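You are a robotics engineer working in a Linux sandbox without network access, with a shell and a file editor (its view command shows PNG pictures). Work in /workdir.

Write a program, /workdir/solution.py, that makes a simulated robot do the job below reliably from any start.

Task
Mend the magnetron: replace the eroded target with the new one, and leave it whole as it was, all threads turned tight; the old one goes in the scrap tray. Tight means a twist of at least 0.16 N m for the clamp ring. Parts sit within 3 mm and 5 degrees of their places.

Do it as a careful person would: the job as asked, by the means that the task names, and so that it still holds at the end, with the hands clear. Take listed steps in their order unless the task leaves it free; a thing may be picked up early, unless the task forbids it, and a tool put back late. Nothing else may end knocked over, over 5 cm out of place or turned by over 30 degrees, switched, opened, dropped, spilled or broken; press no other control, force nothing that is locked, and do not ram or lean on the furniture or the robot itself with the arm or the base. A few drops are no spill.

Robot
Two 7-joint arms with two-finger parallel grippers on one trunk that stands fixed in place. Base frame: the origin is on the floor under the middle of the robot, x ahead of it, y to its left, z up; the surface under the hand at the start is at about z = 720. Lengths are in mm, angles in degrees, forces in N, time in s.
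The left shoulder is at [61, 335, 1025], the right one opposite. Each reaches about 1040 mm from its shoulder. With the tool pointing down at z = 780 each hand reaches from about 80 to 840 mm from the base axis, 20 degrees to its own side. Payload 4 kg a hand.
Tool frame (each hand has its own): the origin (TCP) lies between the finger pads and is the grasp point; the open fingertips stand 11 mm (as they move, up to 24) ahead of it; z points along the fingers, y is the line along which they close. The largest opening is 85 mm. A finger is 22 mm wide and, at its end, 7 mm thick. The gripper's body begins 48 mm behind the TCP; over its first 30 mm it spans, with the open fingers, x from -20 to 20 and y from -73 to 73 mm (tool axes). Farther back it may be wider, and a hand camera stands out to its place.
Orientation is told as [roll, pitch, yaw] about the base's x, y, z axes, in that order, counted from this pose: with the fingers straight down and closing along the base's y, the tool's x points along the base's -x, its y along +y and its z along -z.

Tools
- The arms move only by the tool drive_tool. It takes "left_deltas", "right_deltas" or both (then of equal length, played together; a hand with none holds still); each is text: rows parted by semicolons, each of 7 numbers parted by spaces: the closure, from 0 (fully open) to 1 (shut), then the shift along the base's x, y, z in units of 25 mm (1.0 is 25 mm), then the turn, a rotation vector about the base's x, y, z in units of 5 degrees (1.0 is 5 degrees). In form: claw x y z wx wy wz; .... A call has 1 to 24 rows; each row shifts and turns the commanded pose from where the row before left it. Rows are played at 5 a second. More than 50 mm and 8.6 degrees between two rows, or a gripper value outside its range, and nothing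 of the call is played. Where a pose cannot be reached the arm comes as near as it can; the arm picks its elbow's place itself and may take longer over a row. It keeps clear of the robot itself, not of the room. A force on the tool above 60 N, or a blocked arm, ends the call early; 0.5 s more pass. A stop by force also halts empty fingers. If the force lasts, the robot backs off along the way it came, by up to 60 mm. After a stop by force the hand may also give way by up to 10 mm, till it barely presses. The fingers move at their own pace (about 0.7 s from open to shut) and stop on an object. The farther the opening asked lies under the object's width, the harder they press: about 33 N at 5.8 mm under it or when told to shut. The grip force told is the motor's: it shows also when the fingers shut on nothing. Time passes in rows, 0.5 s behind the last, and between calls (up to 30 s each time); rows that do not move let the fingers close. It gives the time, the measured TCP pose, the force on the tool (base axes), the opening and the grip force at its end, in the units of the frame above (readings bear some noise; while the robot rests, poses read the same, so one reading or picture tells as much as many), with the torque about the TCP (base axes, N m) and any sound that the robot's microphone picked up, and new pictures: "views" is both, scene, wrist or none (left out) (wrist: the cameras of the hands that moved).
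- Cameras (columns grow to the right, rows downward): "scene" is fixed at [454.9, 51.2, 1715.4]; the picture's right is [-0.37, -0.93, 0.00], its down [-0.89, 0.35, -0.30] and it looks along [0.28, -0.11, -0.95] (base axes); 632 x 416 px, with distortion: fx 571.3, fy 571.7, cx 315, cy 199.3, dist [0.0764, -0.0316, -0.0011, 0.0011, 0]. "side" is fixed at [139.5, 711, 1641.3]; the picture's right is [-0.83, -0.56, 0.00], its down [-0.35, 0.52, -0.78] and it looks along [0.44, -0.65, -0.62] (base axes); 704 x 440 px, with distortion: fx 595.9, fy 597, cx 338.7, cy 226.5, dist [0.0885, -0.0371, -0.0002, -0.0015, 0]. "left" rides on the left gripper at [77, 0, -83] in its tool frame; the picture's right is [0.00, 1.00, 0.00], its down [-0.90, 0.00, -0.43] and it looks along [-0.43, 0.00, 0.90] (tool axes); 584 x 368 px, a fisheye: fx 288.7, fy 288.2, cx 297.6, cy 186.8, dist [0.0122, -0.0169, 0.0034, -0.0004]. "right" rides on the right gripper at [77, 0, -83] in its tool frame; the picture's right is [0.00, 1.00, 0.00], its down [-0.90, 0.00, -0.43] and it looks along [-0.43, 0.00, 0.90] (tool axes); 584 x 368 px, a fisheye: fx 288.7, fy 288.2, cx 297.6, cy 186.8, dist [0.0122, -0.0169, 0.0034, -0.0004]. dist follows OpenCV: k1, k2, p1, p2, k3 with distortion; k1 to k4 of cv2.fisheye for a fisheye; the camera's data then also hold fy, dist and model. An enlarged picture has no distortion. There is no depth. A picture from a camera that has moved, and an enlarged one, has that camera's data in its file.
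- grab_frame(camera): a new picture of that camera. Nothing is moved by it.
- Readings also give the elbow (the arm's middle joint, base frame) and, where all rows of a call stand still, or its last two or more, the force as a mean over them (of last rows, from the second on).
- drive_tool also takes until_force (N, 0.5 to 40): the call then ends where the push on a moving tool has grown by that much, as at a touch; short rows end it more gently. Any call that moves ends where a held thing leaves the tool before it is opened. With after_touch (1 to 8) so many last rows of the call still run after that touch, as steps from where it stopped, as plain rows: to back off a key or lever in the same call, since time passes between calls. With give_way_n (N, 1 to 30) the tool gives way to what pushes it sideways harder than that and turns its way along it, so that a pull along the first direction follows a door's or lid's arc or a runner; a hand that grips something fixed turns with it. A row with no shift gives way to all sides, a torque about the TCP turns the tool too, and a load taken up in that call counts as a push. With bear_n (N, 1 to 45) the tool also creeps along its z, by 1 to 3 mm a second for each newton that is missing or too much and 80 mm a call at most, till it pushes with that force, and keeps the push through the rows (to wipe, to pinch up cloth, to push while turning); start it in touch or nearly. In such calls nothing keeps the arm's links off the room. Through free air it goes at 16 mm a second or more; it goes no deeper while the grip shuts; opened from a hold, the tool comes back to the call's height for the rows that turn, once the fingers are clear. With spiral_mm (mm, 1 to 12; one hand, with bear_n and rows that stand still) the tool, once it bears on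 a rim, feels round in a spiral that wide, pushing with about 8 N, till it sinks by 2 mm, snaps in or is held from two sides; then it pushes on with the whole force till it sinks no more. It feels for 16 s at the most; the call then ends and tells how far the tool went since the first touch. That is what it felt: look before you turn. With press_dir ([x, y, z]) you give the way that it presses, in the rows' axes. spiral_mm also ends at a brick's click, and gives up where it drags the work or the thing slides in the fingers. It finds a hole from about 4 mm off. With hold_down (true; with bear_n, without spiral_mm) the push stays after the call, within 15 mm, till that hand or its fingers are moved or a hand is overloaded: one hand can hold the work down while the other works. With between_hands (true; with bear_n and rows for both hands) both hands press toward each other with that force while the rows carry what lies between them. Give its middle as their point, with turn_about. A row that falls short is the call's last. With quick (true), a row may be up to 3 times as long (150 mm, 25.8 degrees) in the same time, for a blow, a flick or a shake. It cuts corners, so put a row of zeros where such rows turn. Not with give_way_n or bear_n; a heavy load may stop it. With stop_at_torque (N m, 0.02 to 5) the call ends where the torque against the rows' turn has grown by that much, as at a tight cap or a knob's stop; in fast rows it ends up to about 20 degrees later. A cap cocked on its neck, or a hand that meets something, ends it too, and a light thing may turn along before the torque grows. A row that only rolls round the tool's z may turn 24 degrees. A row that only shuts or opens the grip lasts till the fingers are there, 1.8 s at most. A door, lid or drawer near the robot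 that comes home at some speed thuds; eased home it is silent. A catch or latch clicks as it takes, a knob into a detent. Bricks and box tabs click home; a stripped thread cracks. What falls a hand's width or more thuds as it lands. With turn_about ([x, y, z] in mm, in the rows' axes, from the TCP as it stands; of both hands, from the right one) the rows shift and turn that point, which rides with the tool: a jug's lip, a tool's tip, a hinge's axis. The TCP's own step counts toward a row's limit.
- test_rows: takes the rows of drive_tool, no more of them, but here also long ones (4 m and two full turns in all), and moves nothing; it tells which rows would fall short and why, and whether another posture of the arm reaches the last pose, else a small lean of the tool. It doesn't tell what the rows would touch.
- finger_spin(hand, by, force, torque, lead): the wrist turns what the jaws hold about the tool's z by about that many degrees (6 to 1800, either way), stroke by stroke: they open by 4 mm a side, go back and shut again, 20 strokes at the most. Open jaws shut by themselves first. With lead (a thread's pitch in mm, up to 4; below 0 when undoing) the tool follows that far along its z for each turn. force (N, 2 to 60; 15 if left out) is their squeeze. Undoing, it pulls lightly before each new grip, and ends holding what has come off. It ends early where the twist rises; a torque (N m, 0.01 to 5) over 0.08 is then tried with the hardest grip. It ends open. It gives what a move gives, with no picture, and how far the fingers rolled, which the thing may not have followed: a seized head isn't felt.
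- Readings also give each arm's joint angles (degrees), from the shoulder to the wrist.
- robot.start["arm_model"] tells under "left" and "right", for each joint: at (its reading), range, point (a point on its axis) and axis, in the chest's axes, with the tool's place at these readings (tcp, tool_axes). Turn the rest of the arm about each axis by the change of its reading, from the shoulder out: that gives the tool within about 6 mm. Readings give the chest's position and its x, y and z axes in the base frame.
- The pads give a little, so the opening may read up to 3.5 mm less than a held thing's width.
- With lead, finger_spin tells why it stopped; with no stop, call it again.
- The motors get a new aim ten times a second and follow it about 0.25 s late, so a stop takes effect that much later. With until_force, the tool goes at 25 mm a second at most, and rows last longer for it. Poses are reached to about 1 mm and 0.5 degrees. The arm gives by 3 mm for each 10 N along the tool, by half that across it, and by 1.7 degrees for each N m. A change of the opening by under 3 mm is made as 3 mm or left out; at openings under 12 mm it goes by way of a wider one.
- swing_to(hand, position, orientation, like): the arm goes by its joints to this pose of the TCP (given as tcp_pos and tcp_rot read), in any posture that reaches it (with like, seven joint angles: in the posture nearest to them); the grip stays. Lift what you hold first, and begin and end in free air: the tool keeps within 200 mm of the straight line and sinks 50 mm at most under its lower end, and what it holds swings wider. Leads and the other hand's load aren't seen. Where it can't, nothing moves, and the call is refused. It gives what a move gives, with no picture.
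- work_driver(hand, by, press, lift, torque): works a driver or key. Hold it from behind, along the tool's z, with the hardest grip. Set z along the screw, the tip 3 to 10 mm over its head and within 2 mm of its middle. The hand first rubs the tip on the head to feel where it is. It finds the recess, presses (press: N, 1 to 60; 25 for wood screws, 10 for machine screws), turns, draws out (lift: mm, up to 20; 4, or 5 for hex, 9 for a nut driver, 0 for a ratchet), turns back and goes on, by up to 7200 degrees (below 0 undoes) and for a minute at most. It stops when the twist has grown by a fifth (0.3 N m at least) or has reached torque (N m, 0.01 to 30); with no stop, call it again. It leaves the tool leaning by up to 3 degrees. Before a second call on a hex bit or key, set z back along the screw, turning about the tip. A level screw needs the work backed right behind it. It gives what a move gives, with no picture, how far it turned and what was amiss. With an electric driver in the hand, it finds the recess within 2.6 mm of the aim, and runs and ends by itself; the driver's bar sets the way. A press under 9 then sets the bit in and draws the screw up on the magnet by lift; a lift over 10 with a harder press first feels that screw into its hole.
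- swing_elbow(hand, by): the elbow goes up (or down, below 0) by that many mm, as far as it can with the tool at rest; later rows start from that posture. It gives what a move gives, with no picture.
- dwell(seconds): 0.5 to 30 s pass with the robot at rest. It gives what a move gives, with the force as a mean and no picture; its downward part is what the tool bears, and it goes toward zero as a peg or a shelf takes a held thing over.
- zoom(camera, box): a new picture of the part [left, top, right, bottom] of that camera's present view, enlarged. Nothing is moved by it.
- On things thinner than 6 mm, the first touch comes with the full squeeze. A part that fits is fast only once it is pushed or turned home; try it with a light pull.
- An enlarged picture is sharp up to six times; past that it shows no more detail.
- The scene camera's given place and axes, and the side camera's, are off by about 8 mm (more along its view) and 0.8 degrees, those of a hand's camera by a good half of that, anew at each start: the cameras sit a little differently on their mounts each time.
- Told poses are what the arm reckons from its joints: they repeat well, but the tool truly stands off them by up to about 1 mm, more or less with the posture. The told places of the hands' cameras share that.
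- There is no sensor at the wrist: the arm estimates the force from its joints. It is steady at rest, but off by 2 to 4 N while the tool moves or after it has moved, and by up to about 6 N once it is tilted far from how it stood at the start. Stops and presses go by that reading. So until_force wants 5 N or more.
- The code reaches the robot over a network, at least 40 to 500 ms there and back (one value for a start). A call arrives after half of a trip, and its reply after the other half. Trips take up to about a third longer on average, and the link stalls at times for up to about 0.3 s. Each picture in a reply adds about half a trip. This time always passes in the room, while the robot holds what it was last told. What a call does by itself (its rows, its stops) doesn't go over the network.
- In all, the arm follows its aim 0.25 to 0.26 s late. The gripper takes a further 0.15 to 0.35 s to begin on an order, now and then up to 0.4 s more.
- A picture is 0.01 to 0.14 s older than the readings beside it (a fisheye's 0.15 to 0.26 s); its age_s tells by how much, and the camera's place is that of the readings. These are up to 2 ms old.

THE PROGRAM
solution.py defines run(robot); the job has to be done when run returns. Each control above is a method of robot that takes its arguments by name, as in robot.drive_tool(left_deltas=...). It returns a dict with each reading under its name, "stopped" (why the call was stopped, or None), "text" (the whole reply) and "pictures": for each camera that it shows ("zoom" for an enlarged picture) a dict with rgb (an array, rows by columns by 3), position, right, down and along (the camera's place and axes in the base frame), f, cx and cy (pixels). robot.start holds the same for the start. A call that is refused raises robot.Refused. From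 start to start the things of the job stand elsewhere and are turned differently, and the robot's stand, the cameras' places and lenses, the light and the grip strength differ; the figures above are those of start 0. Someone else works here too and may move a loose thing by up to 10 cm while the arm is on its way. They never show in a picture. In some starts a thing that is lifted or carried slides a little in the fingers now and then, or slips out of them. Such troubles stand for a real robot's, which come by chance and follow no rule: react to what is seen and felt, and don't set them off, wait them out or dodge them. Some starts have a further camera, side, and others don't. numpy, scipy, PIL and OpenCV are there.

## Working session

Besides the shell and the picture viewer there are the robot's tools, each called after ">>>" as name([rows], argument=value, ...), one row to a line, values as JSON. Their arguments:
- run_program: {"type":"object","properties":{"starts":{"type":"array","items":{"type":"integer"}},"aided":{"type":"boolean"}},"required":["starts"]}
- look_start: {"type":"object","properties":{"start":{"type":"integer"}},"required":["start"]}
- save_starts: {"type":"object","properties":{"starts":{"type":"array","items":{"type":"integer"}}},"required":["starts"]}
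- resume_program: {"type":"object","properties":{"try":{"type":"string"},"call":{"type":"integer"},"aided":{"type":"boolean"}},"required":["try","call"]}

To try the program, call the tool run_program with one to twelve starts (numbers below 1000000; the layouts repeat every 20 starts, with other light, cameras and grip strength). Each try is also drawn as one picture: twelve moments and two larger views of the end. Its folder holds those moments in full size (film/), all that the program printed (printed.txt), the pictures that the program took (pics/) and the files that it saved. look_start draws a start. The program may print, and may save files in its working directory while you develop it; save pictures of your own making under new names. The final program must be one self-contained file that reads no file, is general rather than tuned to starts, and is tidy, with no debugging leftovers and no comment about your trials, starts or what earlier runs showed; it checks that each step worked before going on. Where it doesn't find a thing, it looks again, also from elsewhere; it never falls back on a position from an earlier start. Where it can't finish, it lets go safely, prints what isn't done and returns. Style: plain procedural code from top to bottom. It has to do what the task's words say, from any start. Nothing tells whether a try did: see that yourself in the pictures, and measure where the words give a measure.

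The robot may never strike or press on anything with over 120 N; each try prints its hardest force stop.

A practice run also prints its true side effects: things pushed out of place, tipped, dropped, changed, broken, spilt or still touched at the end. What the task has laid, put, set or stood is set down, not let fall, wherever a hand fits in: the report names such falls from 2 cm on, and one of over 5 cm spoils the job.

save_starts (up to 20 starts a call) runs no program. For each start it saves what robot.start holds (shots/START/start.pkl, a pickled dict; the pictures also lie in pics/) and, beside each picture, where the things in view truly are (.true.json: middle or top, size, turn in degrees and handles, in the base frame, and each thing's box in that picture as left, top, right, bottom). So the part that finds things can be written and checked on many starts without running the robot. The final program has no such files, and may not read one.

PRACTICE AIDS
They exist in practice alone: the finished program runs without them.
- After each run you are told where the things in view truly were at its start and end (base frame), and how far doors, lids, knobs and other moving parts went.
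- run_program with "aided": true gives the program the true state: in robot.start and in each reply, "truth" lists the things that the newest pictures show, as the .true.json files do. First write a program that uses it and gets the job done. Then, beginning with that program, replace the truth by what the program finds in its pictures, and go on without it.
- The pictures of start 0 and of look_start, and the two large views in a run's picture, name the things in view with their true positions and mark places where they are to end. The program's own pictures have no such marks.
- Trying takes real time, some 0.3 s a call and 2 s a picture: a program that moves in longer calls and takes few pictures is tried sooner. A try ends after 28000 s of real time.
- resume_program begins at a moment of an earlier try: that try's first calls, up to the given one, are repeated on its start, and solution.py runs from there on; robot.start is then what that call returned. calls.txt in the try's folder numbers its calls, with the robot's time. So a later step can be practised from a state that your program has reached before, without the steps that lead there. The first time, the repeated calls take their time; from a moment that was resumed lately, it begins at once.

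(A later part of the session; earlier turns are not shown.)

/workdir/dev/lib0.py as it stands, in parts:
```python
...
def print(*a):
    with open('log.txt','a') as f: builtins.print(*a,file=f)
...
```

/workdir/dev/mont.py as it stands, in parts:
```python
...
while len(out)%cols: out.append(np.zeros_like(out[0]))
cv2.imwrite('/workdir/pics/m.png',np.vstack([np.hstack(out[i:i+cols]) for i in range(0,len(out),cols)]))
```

>>> run_program(starts=[3])

```text
start 3: the program ran to its end; ended at 82 s after 55 calls; force stops 0; side effects: none; picture: runs/009_start3/film.png
truly, at the start (base frame, mm): target middle [540.0, -210.0, 748.0], turned -90.0 degrees; ground shield middle [550.0, -40.0, 775.0], turned -90.0 degrees; gun chimney middle [550.0, -40.0, 815.0], turned -90.0 degrees; clamp ring middle [550.0, -40.0, 784.0], turned -90.0 degrees; eroded target middle [550.0, -40.0, 786.0], turned -90.0 degrees; scrap top [533.0, 149.0, 724.0], turned -65.0 degrees; scrap tray middle [533.0, 149.0, 732.0], turned -65.0 degrees; coated wafer middle [505.0, -450.0, 755.0], turned 0.0 degrees; dummy wafer middle [535.0, -450.0, 755.0], turned 0.0 degrees; baffle disc middle [565.0, -450.0, 755.0], turned 0.0 degrees; thumb nut middle [505.0, 310.0, 726.0], turned -90.0 degrees; coated wafer middle [595.0, -450.0, 755.0], turned 0.0 degrees; coated wafer middle [625.0, -450.0, 755.0], turned 0.0 degrees; thumb nut middle [505.0, 375.0, 726.0], turned -90.0 degrees; water cap middle [590.0, 340.0, 731.0], turned -90.0 degrees
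truly, at the end (base frame, mm): target middle [540.0, -210.0, 748.0], turned -90.0 degrees; ground shield middle [550.0, -40.0, 775.0], turned -90.0 degrees; gun chimney middle [550.0, -40.0, 815.0], turned -90.0 degrees; clamp ring middle [550.0, -40.0, 784.0], turned -90.0 degrees; eroded target middle [550.0, -40.0, 786.0], turned -90.0 degrees; scrap top [533.0, 149.0, 724.0], turned -65.0 degrees; scrap tray middle [533.0, 149.0, 732.0], turned -65.0 degrees; magnetron leaflet middle [840.0, 18.0, 853.0], turned -86.0 degrees; dummy wafer middle [535.0, -450.0, 755.0], turned 0.0 degrees; baffle disc middle [565.0, -450.0, 755.0], turned 0.0 degrees; coated wafer middle [505.0, -450.0, 755.0], turned 0.0 degrees; coated wafer middle [595.0, -450.0, 755.0], turned 0.0 degrees; coated wafer middle [625.0, -450.0, 755.0], turned 0.0 degrees; thumb nut middle [505.0, 310.0, 726.0], turned -90.0 degrees; thumb nut middle [505.0, 375.0, 726.0], turned -90.0 degrees; water cap middle [590.0, 340.0, 731.0], turned -90.0 degrees
```

```bash
cd /workdir; d=$(ls -d runs/* | tail -1); cat $d/log.txt | cut -c1-900
```

```text
plain
[[-0.2 -0.1 -0.3  0.   0.  -0.1  0.6 -0.6 -1.2  1.2]
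 [ 0.1 -0.1 -0.2  0.   0.  -0.1  0.  -0.5  0.   1.3]
 [-0.6 -0.6  0.   0.   0.   0.   1.9 -0.7  0.5  1.4]
 [ 0.1 -0.3 -0.2  0.   0.  -0.1  1.5 -1.5  0.1  1.3]
 [ 0.2 -0.7  0.   0.   0.  -0.1  0.3 -1.7 -0.4  1.3]]
plain1
[[-0.5 -0.3 -0.5  0.   0.   0.   1.  -1.6 -0.2  2.9]
 [-0.1 -0.2 -0.1  0.   0.  -0.1  1.3 -1.8 -0.9  2.8]
 [-0.5  0.  -0.2  0.   0.   0.   2.  -0.8 -1.4  2.9]
 [-0.4  0.  -0.8  0.   0.  -0.1  1.1 -1.  -2.6  2.8]
 [-0.1 -0.5 -0.2  0.   0.   0.   1.3 -1.  -0.5  2.9]]
until
[[-0.6  0.1 -0.4  0.   0.   0.   2.3 -2.1 -1.3  1.8]
 [-0.5  0.  -0.5  0.   0.  -0.1  0.1 -0.9  0.1  1.8]
 [ 0.3  0.2 -0.6  0.   0.  -0.1 -0.5 -1.1 -0.7  1.9]
 [ 0.4 -0.3 -0.6  0.   0.  -0.1  0.8 -4.2 -0.3  1.8]
 [-0.2 -0.7 -0.5  0.   0.  -0.1  0.6 -0.6  0.   1.9]]
untilfast
[[-0.4 -0.1 -0.2  0.   0.  -0.1  1.2 -1.8  0.6  1.7]
 [-0.5 -0.3 -0.7  0.   0.  -0.1  1.8 -2.6 -1.1  1.7]
 [-0.1 -0.7 -0.2  0.   0.  -0.1  0.7 -0.5 -1.1  1.6]
 [-0.7 -0.2 -1.1  0.   0.  -0.1  0.5 -2.2  0.8  1.7]
 [-0.6  0.1 -0.4  0.   0.  -0.1  1.6 -1.7  0.2  1.6]]
giveway
[[-0.3  0.2 -0.6  0.   0.  -0.1  3.7 -1.7  2.1  1.8]
 [-0.9 -0.4  0.1  0.   0.  -0.1  0.3 -0.7  0.   1.9]
 [-0.7  0.  -0.3  0.   0.  -0.1  0.  -0.6  1.   1.9]
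 [-0.7  0.  -0.1  0.   0.  -0.1  0.7 -3.3 -0.2  1.8]
 [-1.  -0.1 -0.5  0.   0.  -0.1  0.5 -3.1  0.2  1.9]]
{'stopped': None, 'text': 'right hand would fall short: row 2, 3, 4 (row 2: joint 4 at its end (1 is at the shoulder); short by 10.0 mm and 0.0 degrees; no clear posture reaches the last pose from here; it does with the tool turned by [30.0, 0.0, 0.0] degrees about the base axes)', 'right hand would fall short': 'row 2, 3, 4 (row 2: joint 4 at its end (1 is at the shoulder); short by 10.0 mm and 0.0 degrees; no clear posture reaches the last pose from here; it does with the tool turned by [30.0, 0.0, 0.0] degrees about the base axes)', 'pictures': {}}
{'stopped': None, 'text': 'right hand would fall short: row 3, 4 (row 3: joint 7 at its end (1 is at the shoulder); short by 0.0 mm and 30.0 degrees; another posture of the arm reaches the last pose)', 'right hand would fall short': 'row 3, 4 (row 3: joint 7 at its end (1 is at the shoulder); short by 0.0 mm and 30.0 degrees; another posture of the arm reaches the last pose)', 'pictures': {}}
{'stopped': None, 'text': 'every row is in reach', 'every row is in reach': '', 'pictures': {}}
time: 82.2
left_tcp_pos: [426.7, 172.0, 1082.9]
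left_tcp_rot: [0.0, 0.1, 0.0]
left_force: [-0.3, 0.1, 0.2]
left_wrist_torque: [-0.05, -0.05, 0.02]
left_opening: 85.3
left_grip_force: 0.1
left_joint angles: [-14.5, 18.9, -52.5, 84.7, 14.9, 83.8, 141.8]
left_elbow: [184.9, 370.1, 1425.0]
right_tcp_pos: [549.6, -100.1, 900.2]
right_tcp_rot: [0.2, 30.2, -89.9]
right_force: [-0.3, -0.5, 1.1]
right_wrist_torque: [-0.29, -0.01, -0.08]
right_opening: 85.3
right_grip_force: 0.0
right_joint angles: [-18.4, 45.4, -46.5, 91.2, 3.2, 44.7, 72.5]
right_elbow: [339.1, -431.0, 1323.1]
chest position: [0.0, -0.1, 1024.9]
chest axes: [[1.0, 0.0, 0.0], [0.0, 1.0, 0.0], [0.0, 0.0, 1.0]]
```

```bash
cd /workdir; cat > dev/geo.py <<'E'
import numpy as np, cv2, pickle, json, glob
def project(pic, pts):
    d = np.asarray(pts, float) - pic["position"]
    z = d @ pic["along"]
    x, y = d @ pic["right"], d @ pic["down"]
    k = pic.get("dist")
    if pic.get("model") == "fisheye":
        r = np.hypot(x, y) + 1e-9
        t = np.arctan2(r, z); t2 = t*t
        s = t*(1+t2*(k[0]+t2*(k[1]+t2*(k[2]+t2*k[3]))))/r
        u, v = x*s, y*s
        ok = t < 1.25
    else:
        zz = np.maximum(z, 1e-3)
        u, v = x/zz, y/zz
        ok = z > 1
        if k is not None:
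            r2 = u*u+v*v
            ok = ok & (r2 < 0.8)
            g = 1+r2*(k[0]+r2*(k[1]+r2*k[4]))
            u, v = u*g+2*k[2]*u*v+k[3]*(r2+2*u*u), v*g+k[2]*(r2+2*v*v)+2*k[3]*u*v
    px = np.stack([pic["cx"]+pic["f"]*u, pic["cy"]+pic.get("fy", pic["f"])*v], -1)
    return np.where(ok[..., None], px, -1e4)
def ortho(pic, xs, ys, z):
    X, Y = np.meshgrid(xs, ys, indexing="ij")
    px = project(pic, np.stack([X, Y, np.full_like(X, z)], -1)).astype(np.float32)
    return cv2.remap(pic["rgb"], px[..., 0], px[..., 1], cv2.INTER_LINEAR)
E
python3 - <<'E'
import sys; sys.path.insert(0,'/workdir/dev')
from geo import *
rows=[]
for s in (0,1,18,16):
    d=pickle.load(open(f'/workdir/shots/{s}/start.pkl','rb'))
    r=[]
    for c in ('scene','right','left'):
        xs=np.arange(1000,150,-2.5); ys=np.arange(600,-600,-2.5)
        im=ortho(d['pictures'][c],xs,ys,720.)[:,:,::-1].copy()
        for x in range(200,1001,100):
            cv2.putText(im,str(x),(0,int((1000-x)/2.5)),0,0.35,(0,0,255),1); cv2.line(im,(25,int((1000-x)/2.5)),(40,int((1000-x)/2.5)),(0,0,255))
        for y in range(-500,501,100): cv2.putText(im,str(y),(int((600-y)/2.5)-10,335),0,0.35,(0,0,255),1)
        r.append(im)
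    rows.append(np.hstack(r))
cv2.imwrite('/workdir/pics/m.png',np.vstack(rows))
for s in range(20):
    for f in glob.glob(f'/workdir/shots/{s}/pics/*.true.json'):
        for t in json.load(open(f))['things']:
            if 'leaflet' in t['name']: print(s,t)
E
```

```text
17 {'name': 'magnetron leaflet', 'centre': [789.0, 21.0, 853.0], 'size': [420.0, 193.0, 265.0], 'yaw': -91.0, 'tilt': 0, 'foot_top_z': [720.0, 985.0], 'box': [78, 151, 272, 459]}
17 {'name': 'magnetron leaflet', 'centre': [789.0, 21.0, 853.0], 'size': [420.0, 193.0, 265.0], 'yaw': -91.0, 'tilt': 0, 'foot_top_z': [720.0, 985.0], 'box': [221, 53, 420, 160]}
17 {'name': 'magnetron leaflet', 'centre': [789.0, 21.0, 853.0], 'size': [420.0, 193.0, 265.0], 'yaw': -91.0, 'tilt': 0, 'foot_top_z': [720.0, 985.0], 'box': [271, 238, 513, 416]}
17 {'name': 'magnetron leaflet', 'centre': [789.0, 21.0, 853.0], 'size': [420.0, 193.0, 265.0], 'yaw': -91.0, 'tilt': 0, 'foot_top_z': [720.0, 985.0], 'box': [80, 242, 363, 428]}
```

View /workdir/pics/m.png

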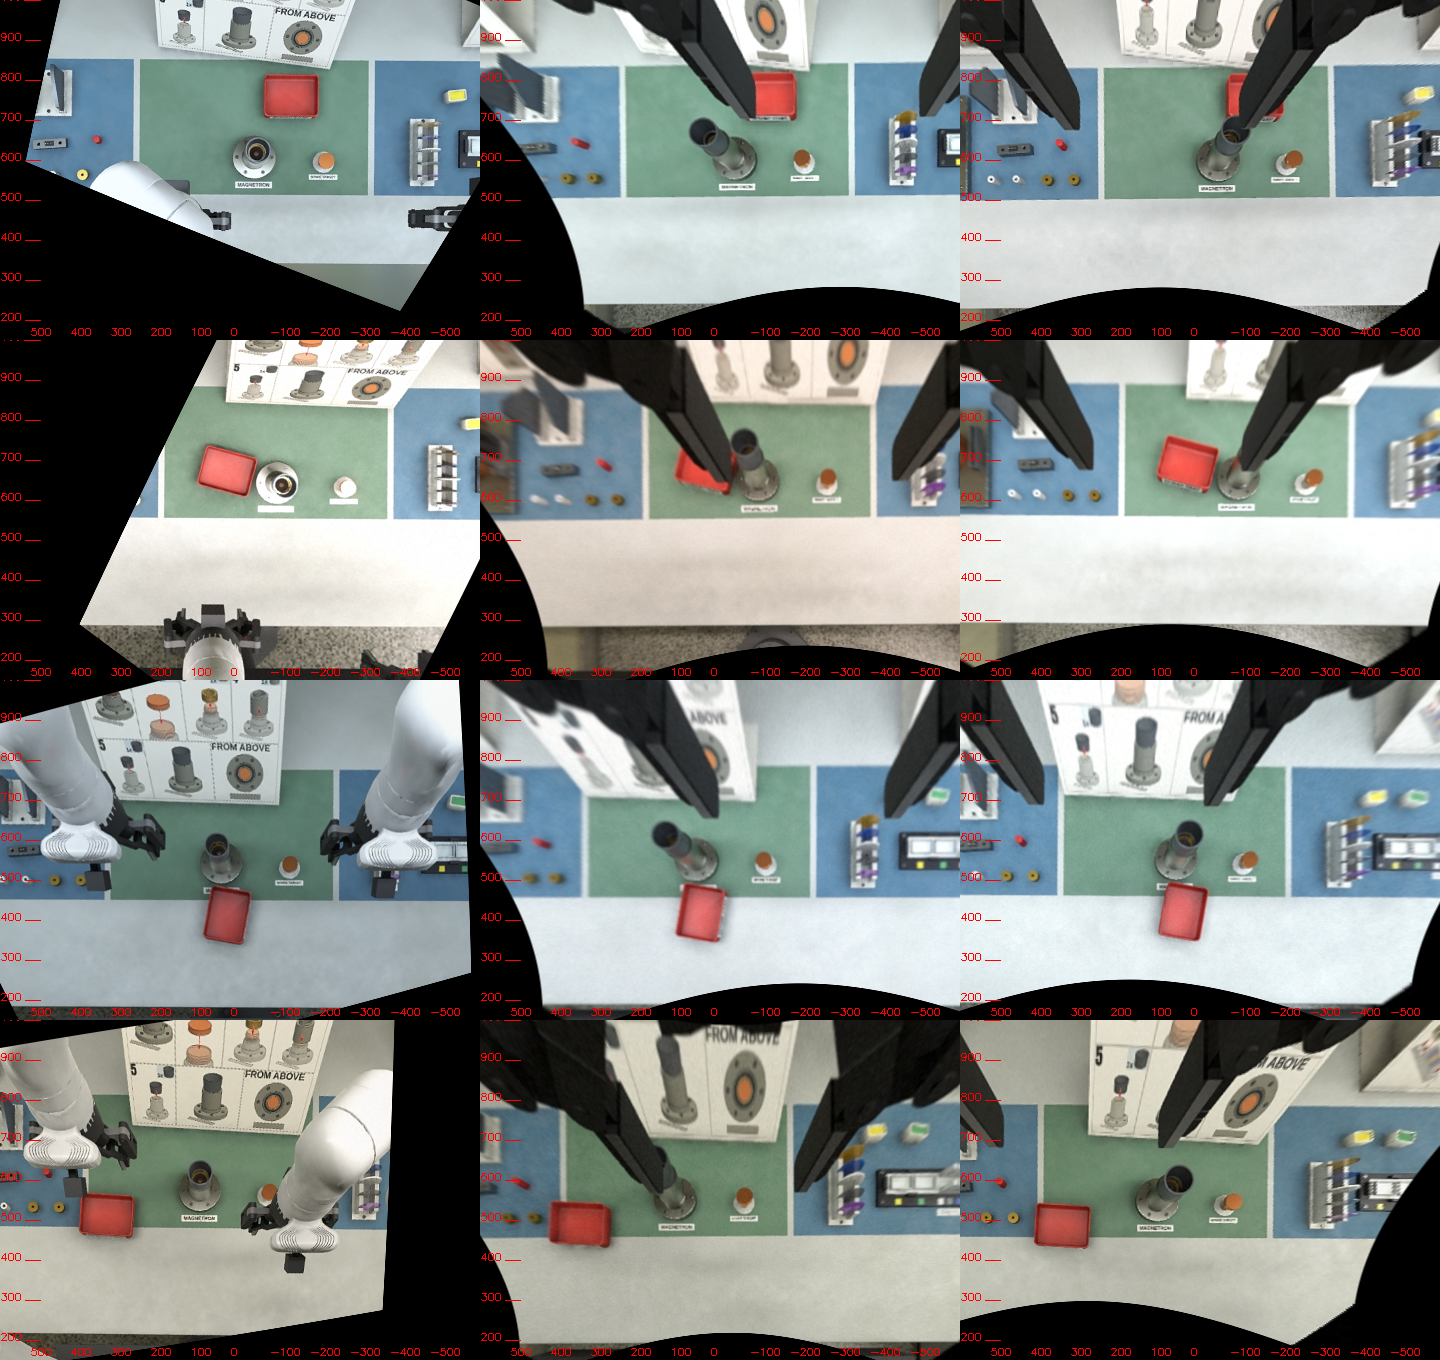

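```bash
cd /workdir; df -h . | tail -1; cat > dev/aided.py <<'E'
import numpy as np, cv2, pickle, builtins, json
from scipy.spatial.transform import Rotation as Rot
def print(*a):
    with open('log.txt','a') as f: builtins.print(*a,file=f)
DOWN=np.diag([-1.,1.,-1.]); TABLE=720.
now={}; aim={}; claw={}; mount={}; lens={}; W={}
PART={'gun chimney':dict(d=56,h=34,seat=78,grip=31),'ground shield':dict(d=59,h=58,seat=26,grip=44),
      'clamp ring':dict(d=50,h=19,seat=54,grip=23),'eroded target':dict(d=38,h=8,seat=62,grip=25.5),'target':dict(d=38,h=8,seat=62,grip=25.5)}
def note(r):
    now.update(r); return r
def tcp(h): return np.array(now[h+'_tcp_pos'],float),Rot.from_euler('xyz',now[h+'_tcp_rot'],degrees=True)
def yaw(a): return Rot.from_euler('z',a,degrees=True)
def brief(tag,h):
    r=now
    print('%-10s'%tag,h[0],'t',r['time'],'p',r[h+'_tcp_pos'],'r',r[h+'_tcp_rot'],'F',r[h+'_force'],'Tz',r[h+'_wrist_torque'][2],'op',r[h+'_opening'],'j7',r[h+'_joint angles'][6],(r['stopped'] or '')[:90])
def play(robot,h,poses,**kw):
    for i in range(0,len(poses),24):
        rows=[]
        for p,R in poses[i:i+24]:
            d=np.r_[(p-aim[h][0])/25,(R*aim[h][1].inv()).as_rotvec(degrees=True)/5]
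            rows.append('%.4f '%claw[h]+' '.join('%.4f'%v for v in d)); aim[h]=(p,R)
        r=note(robot.drive_tool(**{h+'_deltas':';'.join(rows)},**kw))
        if r['stopped']:
            aim[h]=tcp(h); brief('  stop',h); return r['stopped']
def go(robot,h,p,R=None,step=40,op=None,roll=None,**kw):
    p0,R0=aim[h]; p=np.array(p,float); R=R0 if R is None else R
    if op is not None: claw[h]=1-op/85
    a=(R*R0.inv()).as_rotvec(degrees=True)[2] if roll is None else roll
    if roll is None:
        j=now[h+'_joint angles'][6]; s=1 if h=='right' else -1
        if abs(j+s*a)>168 and abs(a)>25: a-=360*np.sign(a)
    w=(R*(yaw(a)*R0).inv()).as_rotvec(degrees=True)
    pure=np.linalg.norm(p-p0)<3 and np.linalg.norm(w)<0.01
    n=int(max(1,np.ceil(np.linalg.norm(p-p0)/step),np.ceil((abs(a)+np.linalg.norm(w))/(15 if pure else 8))))
    return play(robot,h,[(p0+(p-p0)*t,Rot.from_rotvec(w*t,degrees=True)*yaw(a*t)*R0) for t in np.arange(1,n+1)/n],**kw)
def fingers(robot,h,op):
    claw[h]=1-op/85; return play(robot,h,[aim[h]])
def project(pic, pts):
    d = np.asarray(pts, float) - pic["position"]
    z = d @ pic["along"]; x, y = d @ pic["right"], d @ pic["down"]; k = pic.get("dist")
    if pic.get("model") == "fisheye":
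        r = np.hypot(x, y) + 1e-9; t = np.arctan2(r, z); t2 = t*t
        s = t*(1+t2*(k[0]+t2*(k[1]+t2*(k[2]+t2*k[3]))))/r; u, v = x*s, y*s
    else:
        u, v = x/z, y/z
    return np.stack([pic["cx"]+pic["f"]*u, pic["cy"]+pic.get("fy", pic["f"])*v], -1)
def cam_now(h):
    p,R=tcp(h); A=R.as_matrix()@DOWN; c=dict(lens[h])
    c['position']=p+A@mount[h][0]; c['right'],c['down'],c['along']=(A@mount[h][1]).T
    return c
N=[0]
def record(tag,h,pic,r):
    N[0]+=1
    d={k:v for k,v in pic.items() if k!='rgb'}; d['png']=cv2.imencode('.jpg',pic['rgb'][:,:,::-1],[1,97])[1]
    pickle.dump(dict(tag=tag,hand=h,pic=d,truth=r.get('truth'),now={k:v for k,v in now.items() if k.startswith(('left','right','time'))}),open('ds_%03d.pkl'%N[0],'wb'))
    for t in r.get('truth') or []: W[t['name']]=t
def look(robot,h,X,rad,tag):
    c=cam_now(h); u=project(c,X); s=rad/np.linalg.norm(X-c['position'])*c['f']
    box=[int(max(0,u[0]-s)),int(max(0,u[1]-s)),int(min(584,u[0]+s)),int(min(368,u[1]+s))]
    r=robot.zoom(camera=h,box=box); record(tag,h,r['pictures']['zoom'],r)
def wide(robot,cam,tag):
    r=robot.grab_frame(camera=cam); record(tag,cam,r['pictures'][cam],r)
def tr(n):
    t=W[n]; return '%s %s yaw %s tilt %s'%(n,t['centre'],t['yaw'],t['tilt'])
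def foot(n):
    return np.array(W[n]['centre'][:2]+[W[n]['foot_top_z'][0]],float)
def reach(h,p): return np.hypot(p[0]-61,p[1]-(335 if h=='left' else -335))
def up(z): return np.array([0,0,z],float)
def at(p,z): return np.array([p[0],p[1],z],float)
def safe_z(): return 850.
def travel(robot,h,p,step=40):
    z=max(safe_z(),p[2])
    if aim[h][0][2]<z-1: go(robot,h,at(aim[h][0],z),step=25)
    go(robot,h,at(p,z),yaw(0),step=step)
    if z>p[2]: go(robot,h,p,step=25)
def stow(robot,h):
    s=1 if h=='left' else -1
    go(robot,h,at(aim[h][0],max(900,aim[h][0][2])))
    go(robot,h,[380,s*400,1020],yaw(0))
def use(robot,h):
    o='left' if h=='right' else 'right'
    if abs(aim[o][0][1])<395 or aim[o][0][2]<1000: stow(robot,o)
def pick(robot,h,n):
    P=PART[n]; use(robot,h)
    for k in range(3):
        f=foot(n)
        travel(robot,h,f+up(P['h']+45))
        fingers(robot,h,min(85,P['d']+20))
        look(robot,h,f+up(P['h']/2),P['d']*.5+35,'pick '+n); g=foot(n)
        if np.linalg.norm(g-f)>4:
            print('MOVED',n,f,g); wide(robot,'scene','moved '+n); wide(robot,h,'moved '+n); continue
        if W[n]['tilt']>10: return False
        s=go(robot,h,g+up(P['grip']),step=8,until_force=10)
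        fingers(robot,h,0)
        if abs(now[h+'_opening']-P['d'])<3: return True
        brief('missed',h); fingers(robot,h,85); wide(robot,'scene','missed '+n)
    return False
def carry(robot,h,n,to,clear):
    P=PART[n]; z=clear+P['grip']
    s=go(robot,h,at(aim[h][0],z),step=8); ph='lift'
    if not s:
        s=go(robot,h,at(to,z),step=15); ph='carry'
    if not s:
        s=go(robot,h,to+up(P['grip']),step=10); ph='lower'
    if s or now[h+'_opening']<20:
        print('SLIP',n,ph,'height of foot',round(tcp(h)[0][2]-P['grip']-TABLE),'from gun',np.round(tcp(h)[0][:2]-G[0][:2]))
        fingers(robot,h,85); go(robot,h,at(aim[h][0],880)); robot.dwell(seconds=3)
        wide(robot,'scene','slip '+n); wide(robot,h,'slip '+n); print('   ->',tr(n),'rel gun',foot(n)[:2]-G[0][:2])
        return False
    look(robot,h,tcp(h)[0]-up(P['grip']-P['h']/2),P['d']*.5+22,'held '+n)
    off=foot(n)+up(P['grip'])-tcp(h)[0]
    if np.abs(off).max()>2.4 or W[n]['tilt']>2: print('SLID',n,np.round(off,1),'tilt',W[n]['tilt'])
    return True
def transfer(robot,h,n,to,clear,seat=False,held=False,hover=6):
    P=PART[n]
    for k in range(4):
        if not (held and k==0) and not pick(robot,h,n): return False
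        if carry(robot,h,n,to+up(hover),clear): break
    else: return False
    if seat:
        e=(to-foot(n))*[1,1,0]
        if np.abs(e).max()>1.4: go(robot,h,aim[h][0]+e)
    go(robot,h,to+up(P['grip']-4)+(aim[h][0]-to)*[1,1,0],step=2,until_force=6)
    dz=tcp(h)[0][2]-P['grip']-to[2]; print('set',n,'dz %.1f'%dz)
    if seat and dz>1.0:
        play(robot,h,[aim[h]]*2,bear_n=10,spiral_mm=3); print('  spiral dz %.1f'%(tcp(h)[0][2]-P['grip']-to[2]))
    fingers(robot,h,P['d']+16)
    go(robot,h,at(aim[h][0],to[2]+P['h']+45),yaw(0),step=20)
    look(robot,h,to+up(P['h']/2),P['d']*.5+35,'placed '+n); print('placed',tr(n),'want',to)
    return True
def stroke(robot,h,a,**kw):
    p,R=aim[h]; return go(robot,h,p+up(2*a/360),yaw(a)*R,roll=a,**kw)
def room(h,sgn):
    j=now[h+'_joint angles'][6]; s=sgn*(1 if h=='right' else -1); return 160-s*j
def wind(robot,h,sgn):
    a=-sgn*room(h,-sgn)
    if abs(a)>20: go(robot,h,aim[h][0],yaw(a)*aim[h][1],roll=a)
G=[None]
def run(robot):
    note(robot.start)
    for t in robot.start['truth']: W[t['name']]=t
    for h in ('left','right'):
        aim[h]=tcp(h); claw[h]=0; c=robot.start['pictures'][h]; A=aim[h][1].as_matrix()@DOWN
        mount[h]=(A.T@(c['position']-aim[h][0]),A.T@np.array([c['right'],c['down'],c['along']]).T); lens[h]={k:c[k] for k in ('f','fy','cx','cy','dist','model')}
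    g=G[0]=at(W['clamp ring']['centre'],TABLE); tray=np.array(W['scrap']['top'])
    h=min(aim,key=lambda h:max(reach(h,g),0)+(0 if h=='right' else 40))
    use(robot,h); print('hand',h,'gun',g,'tray',tray)
    for a in (0,90,180,270):
        s=1 if h=='left' else -1
        go(robot,h,g+up(165),yaw(s*a),roll=(s*90 if a else None)); look(robot,h,g+up(60),75,'calib')
    go(robot,h,g+up(165),yaw(0),roll=-s*270)
    spots=[]
    C=[g+[r*np.cos(a),r*np.sin(a),0] for r in (140,170,200,230) for a in np.radians(np.arange(120,241,5))]
    for k in range(4):
        ok=[c for c in C if np.linalg.norm(c[:2]-tray[:2])>145 and np.linalg.norm(c[:2]-foot('target')[:2])>100 and all(np.linalg.norm(c-s)>100 for s in spots)]
        spots.append(ok[0] if ok else g+[-240,0,0])
    print('spots',np.round(spots))
    if not transfer(robot,h,'gun chimney',spots[2],810): return print('FAIL')
    if not transfer(robot,h,'ground shield',spots[1],799): return print('FAIL')
    travel(robot,h,g+up(120)); look(robot,h,g+up(60),60,'ring on')
    go(robot,h,g+up(54+23),op=64,step=10)
    done=0
    while done<1130:
        if done: fingers(robot,h,62)
        wind(robot,h,1); fingers(robot,h,0); a=min(room(h,1),1130-done); stroke(robot,h,a); done+=a; brief('undo',h)
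    fingers(robot,h,62); go(robot,h,g+up(60+23),yaw(0)); 
    if abs(now[h+'_joint angles'][6])>165: brief('wrist',h)
    fingers(robot,h,0)
    if not transfer(robot,h,'clamp ring',spots[0],796,held=True): return print('FAIL')
    wide(robot,'scene','tray'); tray=np.array(W['scrap']['top'])
    def cross(n,to,clear,**kw):
        a=min(aim,key=lambda k:max(reach(k,foot(n)),reach(k,to)))
        if max(reach(a,foot(n)),reach(a,to))>712:
            a=min(aim,key=lambda k:reach(k,foot(n)))
            if not transfer(robot,a,n,spots[3],796): return False
            a=min(aim,key=lambda k:reach(k,to))
        return transfer(robot,a,n,to,clear,**kw)
    if not cross('eroded target',tray,790): return print('FAIL')
    if W['scrap']['top']!=list(tray): print('TRAY MOVED',tray,W['scrap']['top'])
    wide(robot,'scene','new')
    if not cross('target',g+up(62),792,seat=True): return print('FAIL')
    if not transfer(robot,h,'clamp ring',g+up(60.3),800,seat=True,hover=15): return print('FAIL')
    go(robot,h,g+up(60+23),step=10); done=0
    while done<960:
        fingers(robot,h,62); wind(robot,h,-1); fingers(robot,h,0); a=min(room(h,-1),960-done)
        if stroke(robot,h,-a,stop_at_torque=0.5): break
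        done+=a; brief('do up',h)
    look(robot,h,g+up(65),50,'screwed'); print(tr('clamp ring'))
    r=note(robot.finger_spin(hand=h,by=500,force=30,lead=2,torque=0.4)); aim[h]=tcp(h); brief('spin',h)
    print([l for l in r['text'].split('\n') if not l.startswith(('left','right','chest'))])
    fingers(robot,h,70); go(robot,h,g+up(120),step=20); go(robot,h,g+up(120),yaw(0)); look(robot,h,g+up(60),60,'tight'); print(tr('clamp ring'))
    if not transfer(robot,h,'ground shield',g+up(26),799,seat=True,hover=53): return print('FAIL')
    if not transfer(robot,h,'gun chimney',g+up(78),810,seat=True,hover=12): return print('FAIL')
    print('DONE',now['time'])
E
cp dev/aided.py solution.py
```

```text
/dev/vda        252G  1.6G   80G   2% /
```

>>> run_program(starts=[1,2,3], aided=true)

```text
start 1: the program ran to its end; ended at 400 s after 191 calls; force stops 0; side effects: none; picture: runs/010_start1/film.png
truly, at the start (base frame, mm): target middle [640.0, -260.0, 748.0], turned -90.0 degrees; ground shield middle [650.0, -90.0, 775.0], turned -90.0 degrees; gun chimney middle [650.0, -90.0, 815.0], turned -90.0 degrees; clamp ring middle [650.0, -90.0, 784.0], turned -90.0 degrees; eroded target middle [650.0, -90.0, 786.0], turned -90.0 degrees; scrap top [678.0, 34.0, 724.0], turned -105.0 degrees; scrap tray middle [678.0, 34.0, 732.0], turned -105.0 degrees; thumb nut middle [605.0, 260.0, 726.0], turned -90.0 degrees; thumb nut middle [605.0, 325.0, 726.0], turned -90.0 degrees
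truly, at the end (base frame, mm): target middle [650.0, -90.0, 786.0], turned -90.0 degrees; ground shield middle [650.0, -90.0, 775.0], turned -90.0 degrees; gun chimney middle [650.0, -90.0, 815.0], turned -93.0 degrees; clamp ring middle [650.0, -90.0, 784.0], turned -38.0 degrees; eroded target middle [678.0, 33.0, 728.0], turned -87.0 degrees; scrap top [678.0, 34.0, 724.0], turned -105.0 degrees; scrap tray middle [678.0, 34.0, 732.0], turned -105.0 degrees; magnetron leaflet middle [940.0, -174.0, 853.0], turned -92.0 degrees; ceramic insulator middle [605.0, 395.0, 729.0], turned -90.0 degrees; ceramic insulator middle [605.0, 455.0, 729.0], turned -90.0 degrees; thumb nut middle [605.0, 325.0, 726.0], turned -90.0 degrees; thumb nut middle [605.0, 260.0, 726.0], turned -90.0 degrees; water cap middle [690.0, 290.0, 731.0], turned -90.0 degrees; emitter block middle [680.0, 405.0, 727.0], turned -86.0 degrees; dummy wafer middle [635.0, -500.0, 755.0], turned 0.0 degrees; baffle disc middle [665.0, -500.0, 755.0], turned 0.0 degrees

start 2: the program ran to its end; ended at 314 s after 175 calls; force stops 0; side effects: none; picture: runs/010_start2/film.png
truly, at the start (base frame, mm): target middle [590.0, -60.0, 748.0], turned -90.0 degrees; ground shield middle [600.0, 110.0, 775.0], turned -90.0 degrees; gun chimney middle [600.0, 110.0, 815.0], turned -90.0 degrees; clamp ring middle [600.0, 110.0, 784.0], turned -90.0 degrees; eroded target middle [600.0, 110.0, 786.0], turned -90.0 degrees; scrap top [604.0, 247.0, 724.0], turned -95.0 degrees; thumb nut middle [555.0, 460.0, 726.0], turned -90.0 degrees; thumb nut middle [555.0, 525.0, 726.0], turned -90.0 degrees; water cap middle [640.0, 490.0, 731.0], turned -90.0 degrees; scrap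 tray middle [604.0, 247.0, 732.0], turned -95.0 degrees; coated wafer middle [555.0, -300.0, 755.0], turned 0.0 degrees; ceramic insulator middle [555.0, 595.0, 729.0], turned -90.0 degrees; dummy wafer middle [585.0, -300.0, 755.0], turned 0.0 degrees; baffle disc middle [615.0, -300.0, 755.0], turned 0.0 degrees; emitter block middle [630.0, 605.0, 727.0], turned -86.0 degrees; coated wafer middle [645.0, -300.0, 755.0], turned 0.0 degrees
truly, at the end (base frame, mm): target middle [600.0, 110.0, 786.0], turned -90.0 degrees; ground shield middle [600.0, 110.0, 775.0], turned -90.0 degrees; gun chimney middle [600.0, 110.0, 815.0], turned -90.0 degrees; clamp ring middle [600.0, 110.0, 784.0], turned -38.0 degrees; eroded target middle [605.0, 247.0, 728.0], turned -90.0 degrees; scrap top [604.0, 247.0, 724.0], turned -95.0 degrees; scrap tray middle [604.0, 247.0, 732.0], turned -95.0 degrees; magnetron leaflet middle [869.0, 62.0, 853.0], turned -94.0 degrees; coated wafer middle [555.0, -300.0, 755.0], turned 0.0 degrees; dummy wafer middle [585.0, -300.0, 755.0], turned 0.0 degrees; baffle disc middle [615.0, -300.0, 755.0], turned 0.0 degrees; thumb nut middle [555.0, 460.0, 726.0], turned -90.0 degrees; coated wafer middle [645.0, -300.0, 755.0], turned 0.0 degrees; water cap middle [640.0, 490.0, 731.0], turned -90.0 degrees; coated wafer middle [675.0, -300.0, 755.0], turned 0.0 degrees; thumb nut middle [555.0, 525.0, 726.0], turned -90.0 degrees

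start 3: the program ran to its end; ended at 384 s after 183 calls; force stops 0; side effects: none; picture: runs/010_start3/film.png
truly, at the start (base frame, mm): target middle [540.0, -210.0, 748.0], turned -90.0 degrees; ground shield middle [550.0, -40.0, 775.0], turned -90.0 degrees; gun chimney middle [550.0, -40.0, 815.0], turned -90.0 degrees; clamp ring middle [550.0, -40.0, 784.0], turned -90.0 degrees; eroded target middle [550.0, -40.0, 786.0], turned -90.0 degrees; scrap top [533.0, 149.0, 724.0], turned -65.0 degrees; scrap tray middle [533.0, 149.0, 732.0], turned -65.0 degrees; coated wafer middle [505.0, -450.0, 755.0], turned 0.0 degrees; dummy wafer middle [535.0, -450.0, 755.0], turned 0.0 degrees; baffle disc middle [565.0, -450.0, 755.0], turned 0.0 degrees; thumb nut middle [505.0, 310.0, 726.0], turned -90.0 degrees; coated wafer middle [595.0, -450.0, 755.0], turned 0.0 degrees; coated wafer middle [625.0, -450.0, 755.0], turned 0.0 degrees; thumb nut middle [505.0, 375.0, 726.0], turned -90.0 degrees; water cap middle [590.0, 340.0, 731.0], turned -90.0 degrees
truly, at the end (base frame, mm): target middle [550.0, -40.0, 786.0], turned -90.0 degrees; ground shield middle [550.0, -40.0, 775.0], turned -80.0 degrees; gun chimney middle [550.0, -40.0, 815.0], turned -93.0 degrees; clamp ring middle [550.0, -40.0, 784.0], turned -37.0 degrees; eroded target middle [533.0, 149.0, 728.0], turned -90.0 degrees; scrap top [533.0, 149.0, 724.0], turned -65.0 degrees; scrap tray middle [533.0, 149.0, 732.0], turned -65.0 degrees; magnetron leaflet middle [840.0, 18.0, 853.0], turned -86.0 degrees; thumb nut middle [505.0, 375.0, 726.0], turned -90.0 degrees; ceramic insulator middle [505.0, 445.0, 729.0], turned -90.0 degrees; thumb nut middle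 [505.0, 310.0, 726.0], turned -90.0 degrees; ceramic insulator middle [505.0, 505.0, 729.0], turned -90.0 degrees; emitter block middle [580.0, 455.0, 727.0], turned -86.0 degrees; water cap middle [590.0, 340.0, 731.0], turned -90.0 degrees; pole piece middle [705.0, 425.0, 758.0], turned 90.0 degrees; pole piece middle [705.0, 495.0, 758.0], turned -90.0 degrees
```

```bash
cd /workdir; for d in $(ls -d runs/* | tail -3); do echo == $d; grep -v -e '^  stop.*force on the tool ch' -e '^undo' $d/log.txt | cut -c1-260; done
```

```text
== runs/010_start1
hand right gun [650. -90. 720.] tray [678.  34. 724.]
spots [[ 535.  -10.  720.]
 [ 512. -114.  720.]
 [ 541. -220.  720.]
 [ 535.  109.  720.]]
SLID gun chimney [ 0.1 -0.5 -0.3] tilt 3
set gun chimney dz 0.1
placed gun chimney [541.0, -220.0, 737.0] yaw -93.0 tilt 0 want [ 540.72610635 -220.22755533  720.        ]
set ground shield dz 0.0
placed ground shield [512.0, -114.0, 749.0] yaw -90.0 tilt 0 want [ 512.12691458 -114.31074487  720.        ]
set clamp ring dz 1.0
placed clamp ring [536.0, -10.0, 730.0] yaw -38.0 tilt 0 want [535.3187138   -9.69929891 720.        ]
set eroded target dz -0.4
placed eroded target [536.0, 108.0, 724.0] yaw -90.0 tilt 0 want [535.         109.18584287 720.        ]
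set eroded target dz 1.2
placed eroded target [678.0, 33.0, 728.0] yaw -87.0 tilt 0 want [678.  34. 724.]
set target dz 0.7
placed target [650.0, -90.0, 786.0] yaw -90.0 tilt 0 want [650. -90. 782.]
set clamp ring dz -0.1
placed clamp ring [650.0, -90.0, 790.0] yaw -38.0 tilt 0 want [650.  -90.  780.3]
do up      r t 281.9 p [649.9, -90.1, 801.0] r [0.0, -0.1, 72.0] F [3.2, -2.2, -1.2] Tz 0.36 op 49.7 j7 -106.6 
do up      r t 295.4 p [649.8, -90.0, 799.1] r [0.0, 0.0, 66.3] F [2.9, -3.1, 2.3] Tz 0.17 op 49.7 j7 -115.7 
do up      r t 309.1 p [649.9, -90.4, 797.1] r [-0.1, 0.0, 63.5] F [4.4, -1.8, 0.1] Tz 0.33 op 49.7 j7 -111.0 
do up      r t 319.7 p [650.1, -89.8, 797.0] r [-0.1, 0.1, -116.7] F [1.7, -2.4, 1.1] Tz 0.29 op 49.7 j7 35.6 
clamp ring [650.0, -90.0, 784.0] yaw 81.0 tilt 0
spin       r t 337.5 p [650.0, -89.9, 796.6] r [-0.2, -0.1, 171.1] F [-0.6, -2.4, -0.6] Tz 0.2 op 74.0 j7 -28.0 the twist at the wrist rose to the torque asked for
['time: 337.5', 'fingers rolled: 115.0', 'strokes: 3', 'stopped: the twist at the wrist rose to the torque asked for']
clamp ring [650.0, -90.0, 784.0] yaw -38.0 tilt 0
set ground shield dz 0.1
placed ground shield [650.0, -90.0, 775.0] yaw -90.0 tilt 0 want [650. -90. 746.]
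set gun chimney dz -0.1
placed gun chimney [650.0, -90.0, 815.0] yaw -93.0 tilt 0 want [650. -90. 798.]
DONE 399.5
== runs/010_start2
hand left gun [600. 110. 720.] tray [604. 247. 724.]
spots [[473. 169. 720.]
 [468.  62. 720.]
 [471. -43. 720.]
 [468. 298. 720.]]
set gun chimney dz 0.5
placed gun chimney [471.0, -43.0, 737.0] yaw -90.0 tilt 0 want [471.44247806 -43.20888862 720.        ]
set ground shield dz -0.3
placed ground shield [469.0, 62.0, 749.0] yaw -90.0 tilt 0 want [468.44303309  62.11717993 720.        ]
set clamp ring dz 1.8
placed clamp ring [473.0, 170.0, 730.0] yaw -39.0 tilt 0 want [473.11690981 169.16655664 720.        ]
set eroded target dz -0.5
placed eroded target [605.0, 247.0, 728.0] yaw -90.0 tilt 0 want [604. 247. 724.]
set target dz 2.0
  stop     l t 173.2 p [599.3, 109.8, 807.4] r [-0.1, -0.9, 0.3] F [1.2, 2.7, -2.2] Tz -0.05 op 38.0 j7 127.1 stopped in row 2 (left hand): it sank and bears again, or is held from two sides; the comm
  spiral dz -0.1
placed target [600.0, 110.0, 786.0] yaw -90.0 tilt 0 want [600. 110. 782.]
set clamp ring dz -0.3
placed clamp ring [600.0, 110.0, 790.0] yaw -39.0 tilt 0 want [600.  110.  780.3]
do up      l t 210.3 p [599.9, 109.5, 801.3] r [0.0, 0.0, 20.3] F [0.7, 2.9, 1.7] Tz -0.18 op 49.6 j7 107.9 
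do up      l t 222.2 p [599.1, 109.4, 799.6] r [-0.1, -0.3, 24.3] F [-1.9, 0.3, -0.1] Tz 0.07 op 49.6 j7 105.8 
do up      l t 234.8 p [599.3, 109.5, 798.0] r [-0.1, 0.1, 24.8] F [-2.9, 0.4, 2.8] Tz -0.09 op 49.2 j7 108.5 
do up      l t 245.8 p [600.1, 109.3, 796.4] r [0.0, 0.0, 131.2] F [0.4, 0.0, -0.2] Tz 0.01 op 49.2 j7 8.8 
clamp ring [600.0, 110.0, 784.0] yaw 80.0 tilt 0
spin       l t 263.2 p [599.9, 109.9, 796.3] r [-0.2, 0.0, 64.0] F [0.4, 2.0, -0.7] Tz -0.11 op 74.0 j7 69.0 the twist at the wrist rose to the torque asked for
['time: 263.2', 'fingers rolled: 113.0', 'strokes: 3', 'stopped: the twist at the wrist rose to the torque asked for']
clamp ring [600.0, 110.0, 784.0] yaw -38.0 tilt 0
set ground shield dz -0.2
placed ground shield [600.0, 110.0, 775.0] yaw -90.0 tilt 0 want [600. 110. 746.]
set gun chimney dz -0.1
placed gun chimney [600.0, 110.0, 815.0] yaw -90.0 tilt 0 want [600. 110. 798.]
DONE 313.8
== runs/010_start3
hand right gun [550. -40. 720.] tray [533. 149. 724.]
spots [[ 435.   40.  720.]
 [ 412.  -64.  720.]
 [ 441. -170.  720.]
 [ 334.   39.  720.]]
set gun chimney dz 0.0
placed gun chimney [442.0, -171.0, 737.0] yaw -90.0 tilt 0 want [ 440.72610635 -170.22755533  720.        ]
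set ground shield dz 0.2
placed ground shield [413.0, -64.0, 749.0] yaw -90.0 tilt 0 want [412.12691458 -64.31074487 720.        ]
set clamp ring dz 1.7
placed clamp ring [436.0, 40.0, 730.0] yaw -39.0 tilt 0 want [435.3187138   40.30070109 720.        ]
set eroded target dz -0.3
placed eroded target [533.0, 149.0, 728.0] yaw -90.0 tilt 0 want [533. 149. 724.]
set target dz 1.0
placed target [550.0, -40.0, 786.0] yaw -90.0 tilt 0 want [550. -40. 782.]
set clamp ring dz -0.1
placed clamp ring [550.0, -40.0, 790.0] yaw -39.0 tilt 0 want [550.  -40.  780.3]
do up      r t 254.9 p [549.8, -40.7, 801.2] r [-0.1, -0.4, 81.4] F [1.0, 2.2, 0.5] Tz 0.13 op 49.6 j7 -105.0 
do up      r t 269.9 p [550.1, -39.9, 799.0] r [0.0, -0.2, 76.0] F [0.1, 2.3, 0.0] Tz -0.18 op 49.6 j7 -112.0 
do up      r t 283.5 p [550.1, -39.9, 797.5] r [0.0, -0.3, 73.7] F [-1.6, -0.2, 3.6] Tz 0.01 op 49.6 j7 -112.2 
do up      r t 294.2 p [549.6, -40.4, 796.5] r [0.0, 0.3, -112.9] F [3.8, 2.1, -2.0] Tz 0.0 op 49.6 j7 38.2 
clamp ring [550.0, -40.0, 784.0] yaw 81.0 tilt 0
spin       r t 312.6 p [550.3, -39.6, 796.6] r [0.3, 0.2, 173.6] F [0.6, -1.8, -0.3] Tz -0.1 op 73.9 j7 -24.8 the twist at the wrist rose to the torque asked for
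['time: 312.6', 'fingers rolled: 119.0', 'strokes: 3', 'stopped: the twist at the wrist rose to the torque asked for']
clamp ring [550.0, -40.0, 784.0] yaw -37.0 tilt 0
MOVED ground shield [413. -64. 720.] [462. -82. 720.]
set ground shield dz -0.7
placed ground shield [550.0, -40.0, 775.0] yaw -80.0 tilt 0 want [550. -40. 746.]
set gun chimney dz 0.2
placed gun chimney [550.0, -40.0, 815.0] yaw -93.0 tilt 0 want [550. -40. 798.]
DONE 383.9
```

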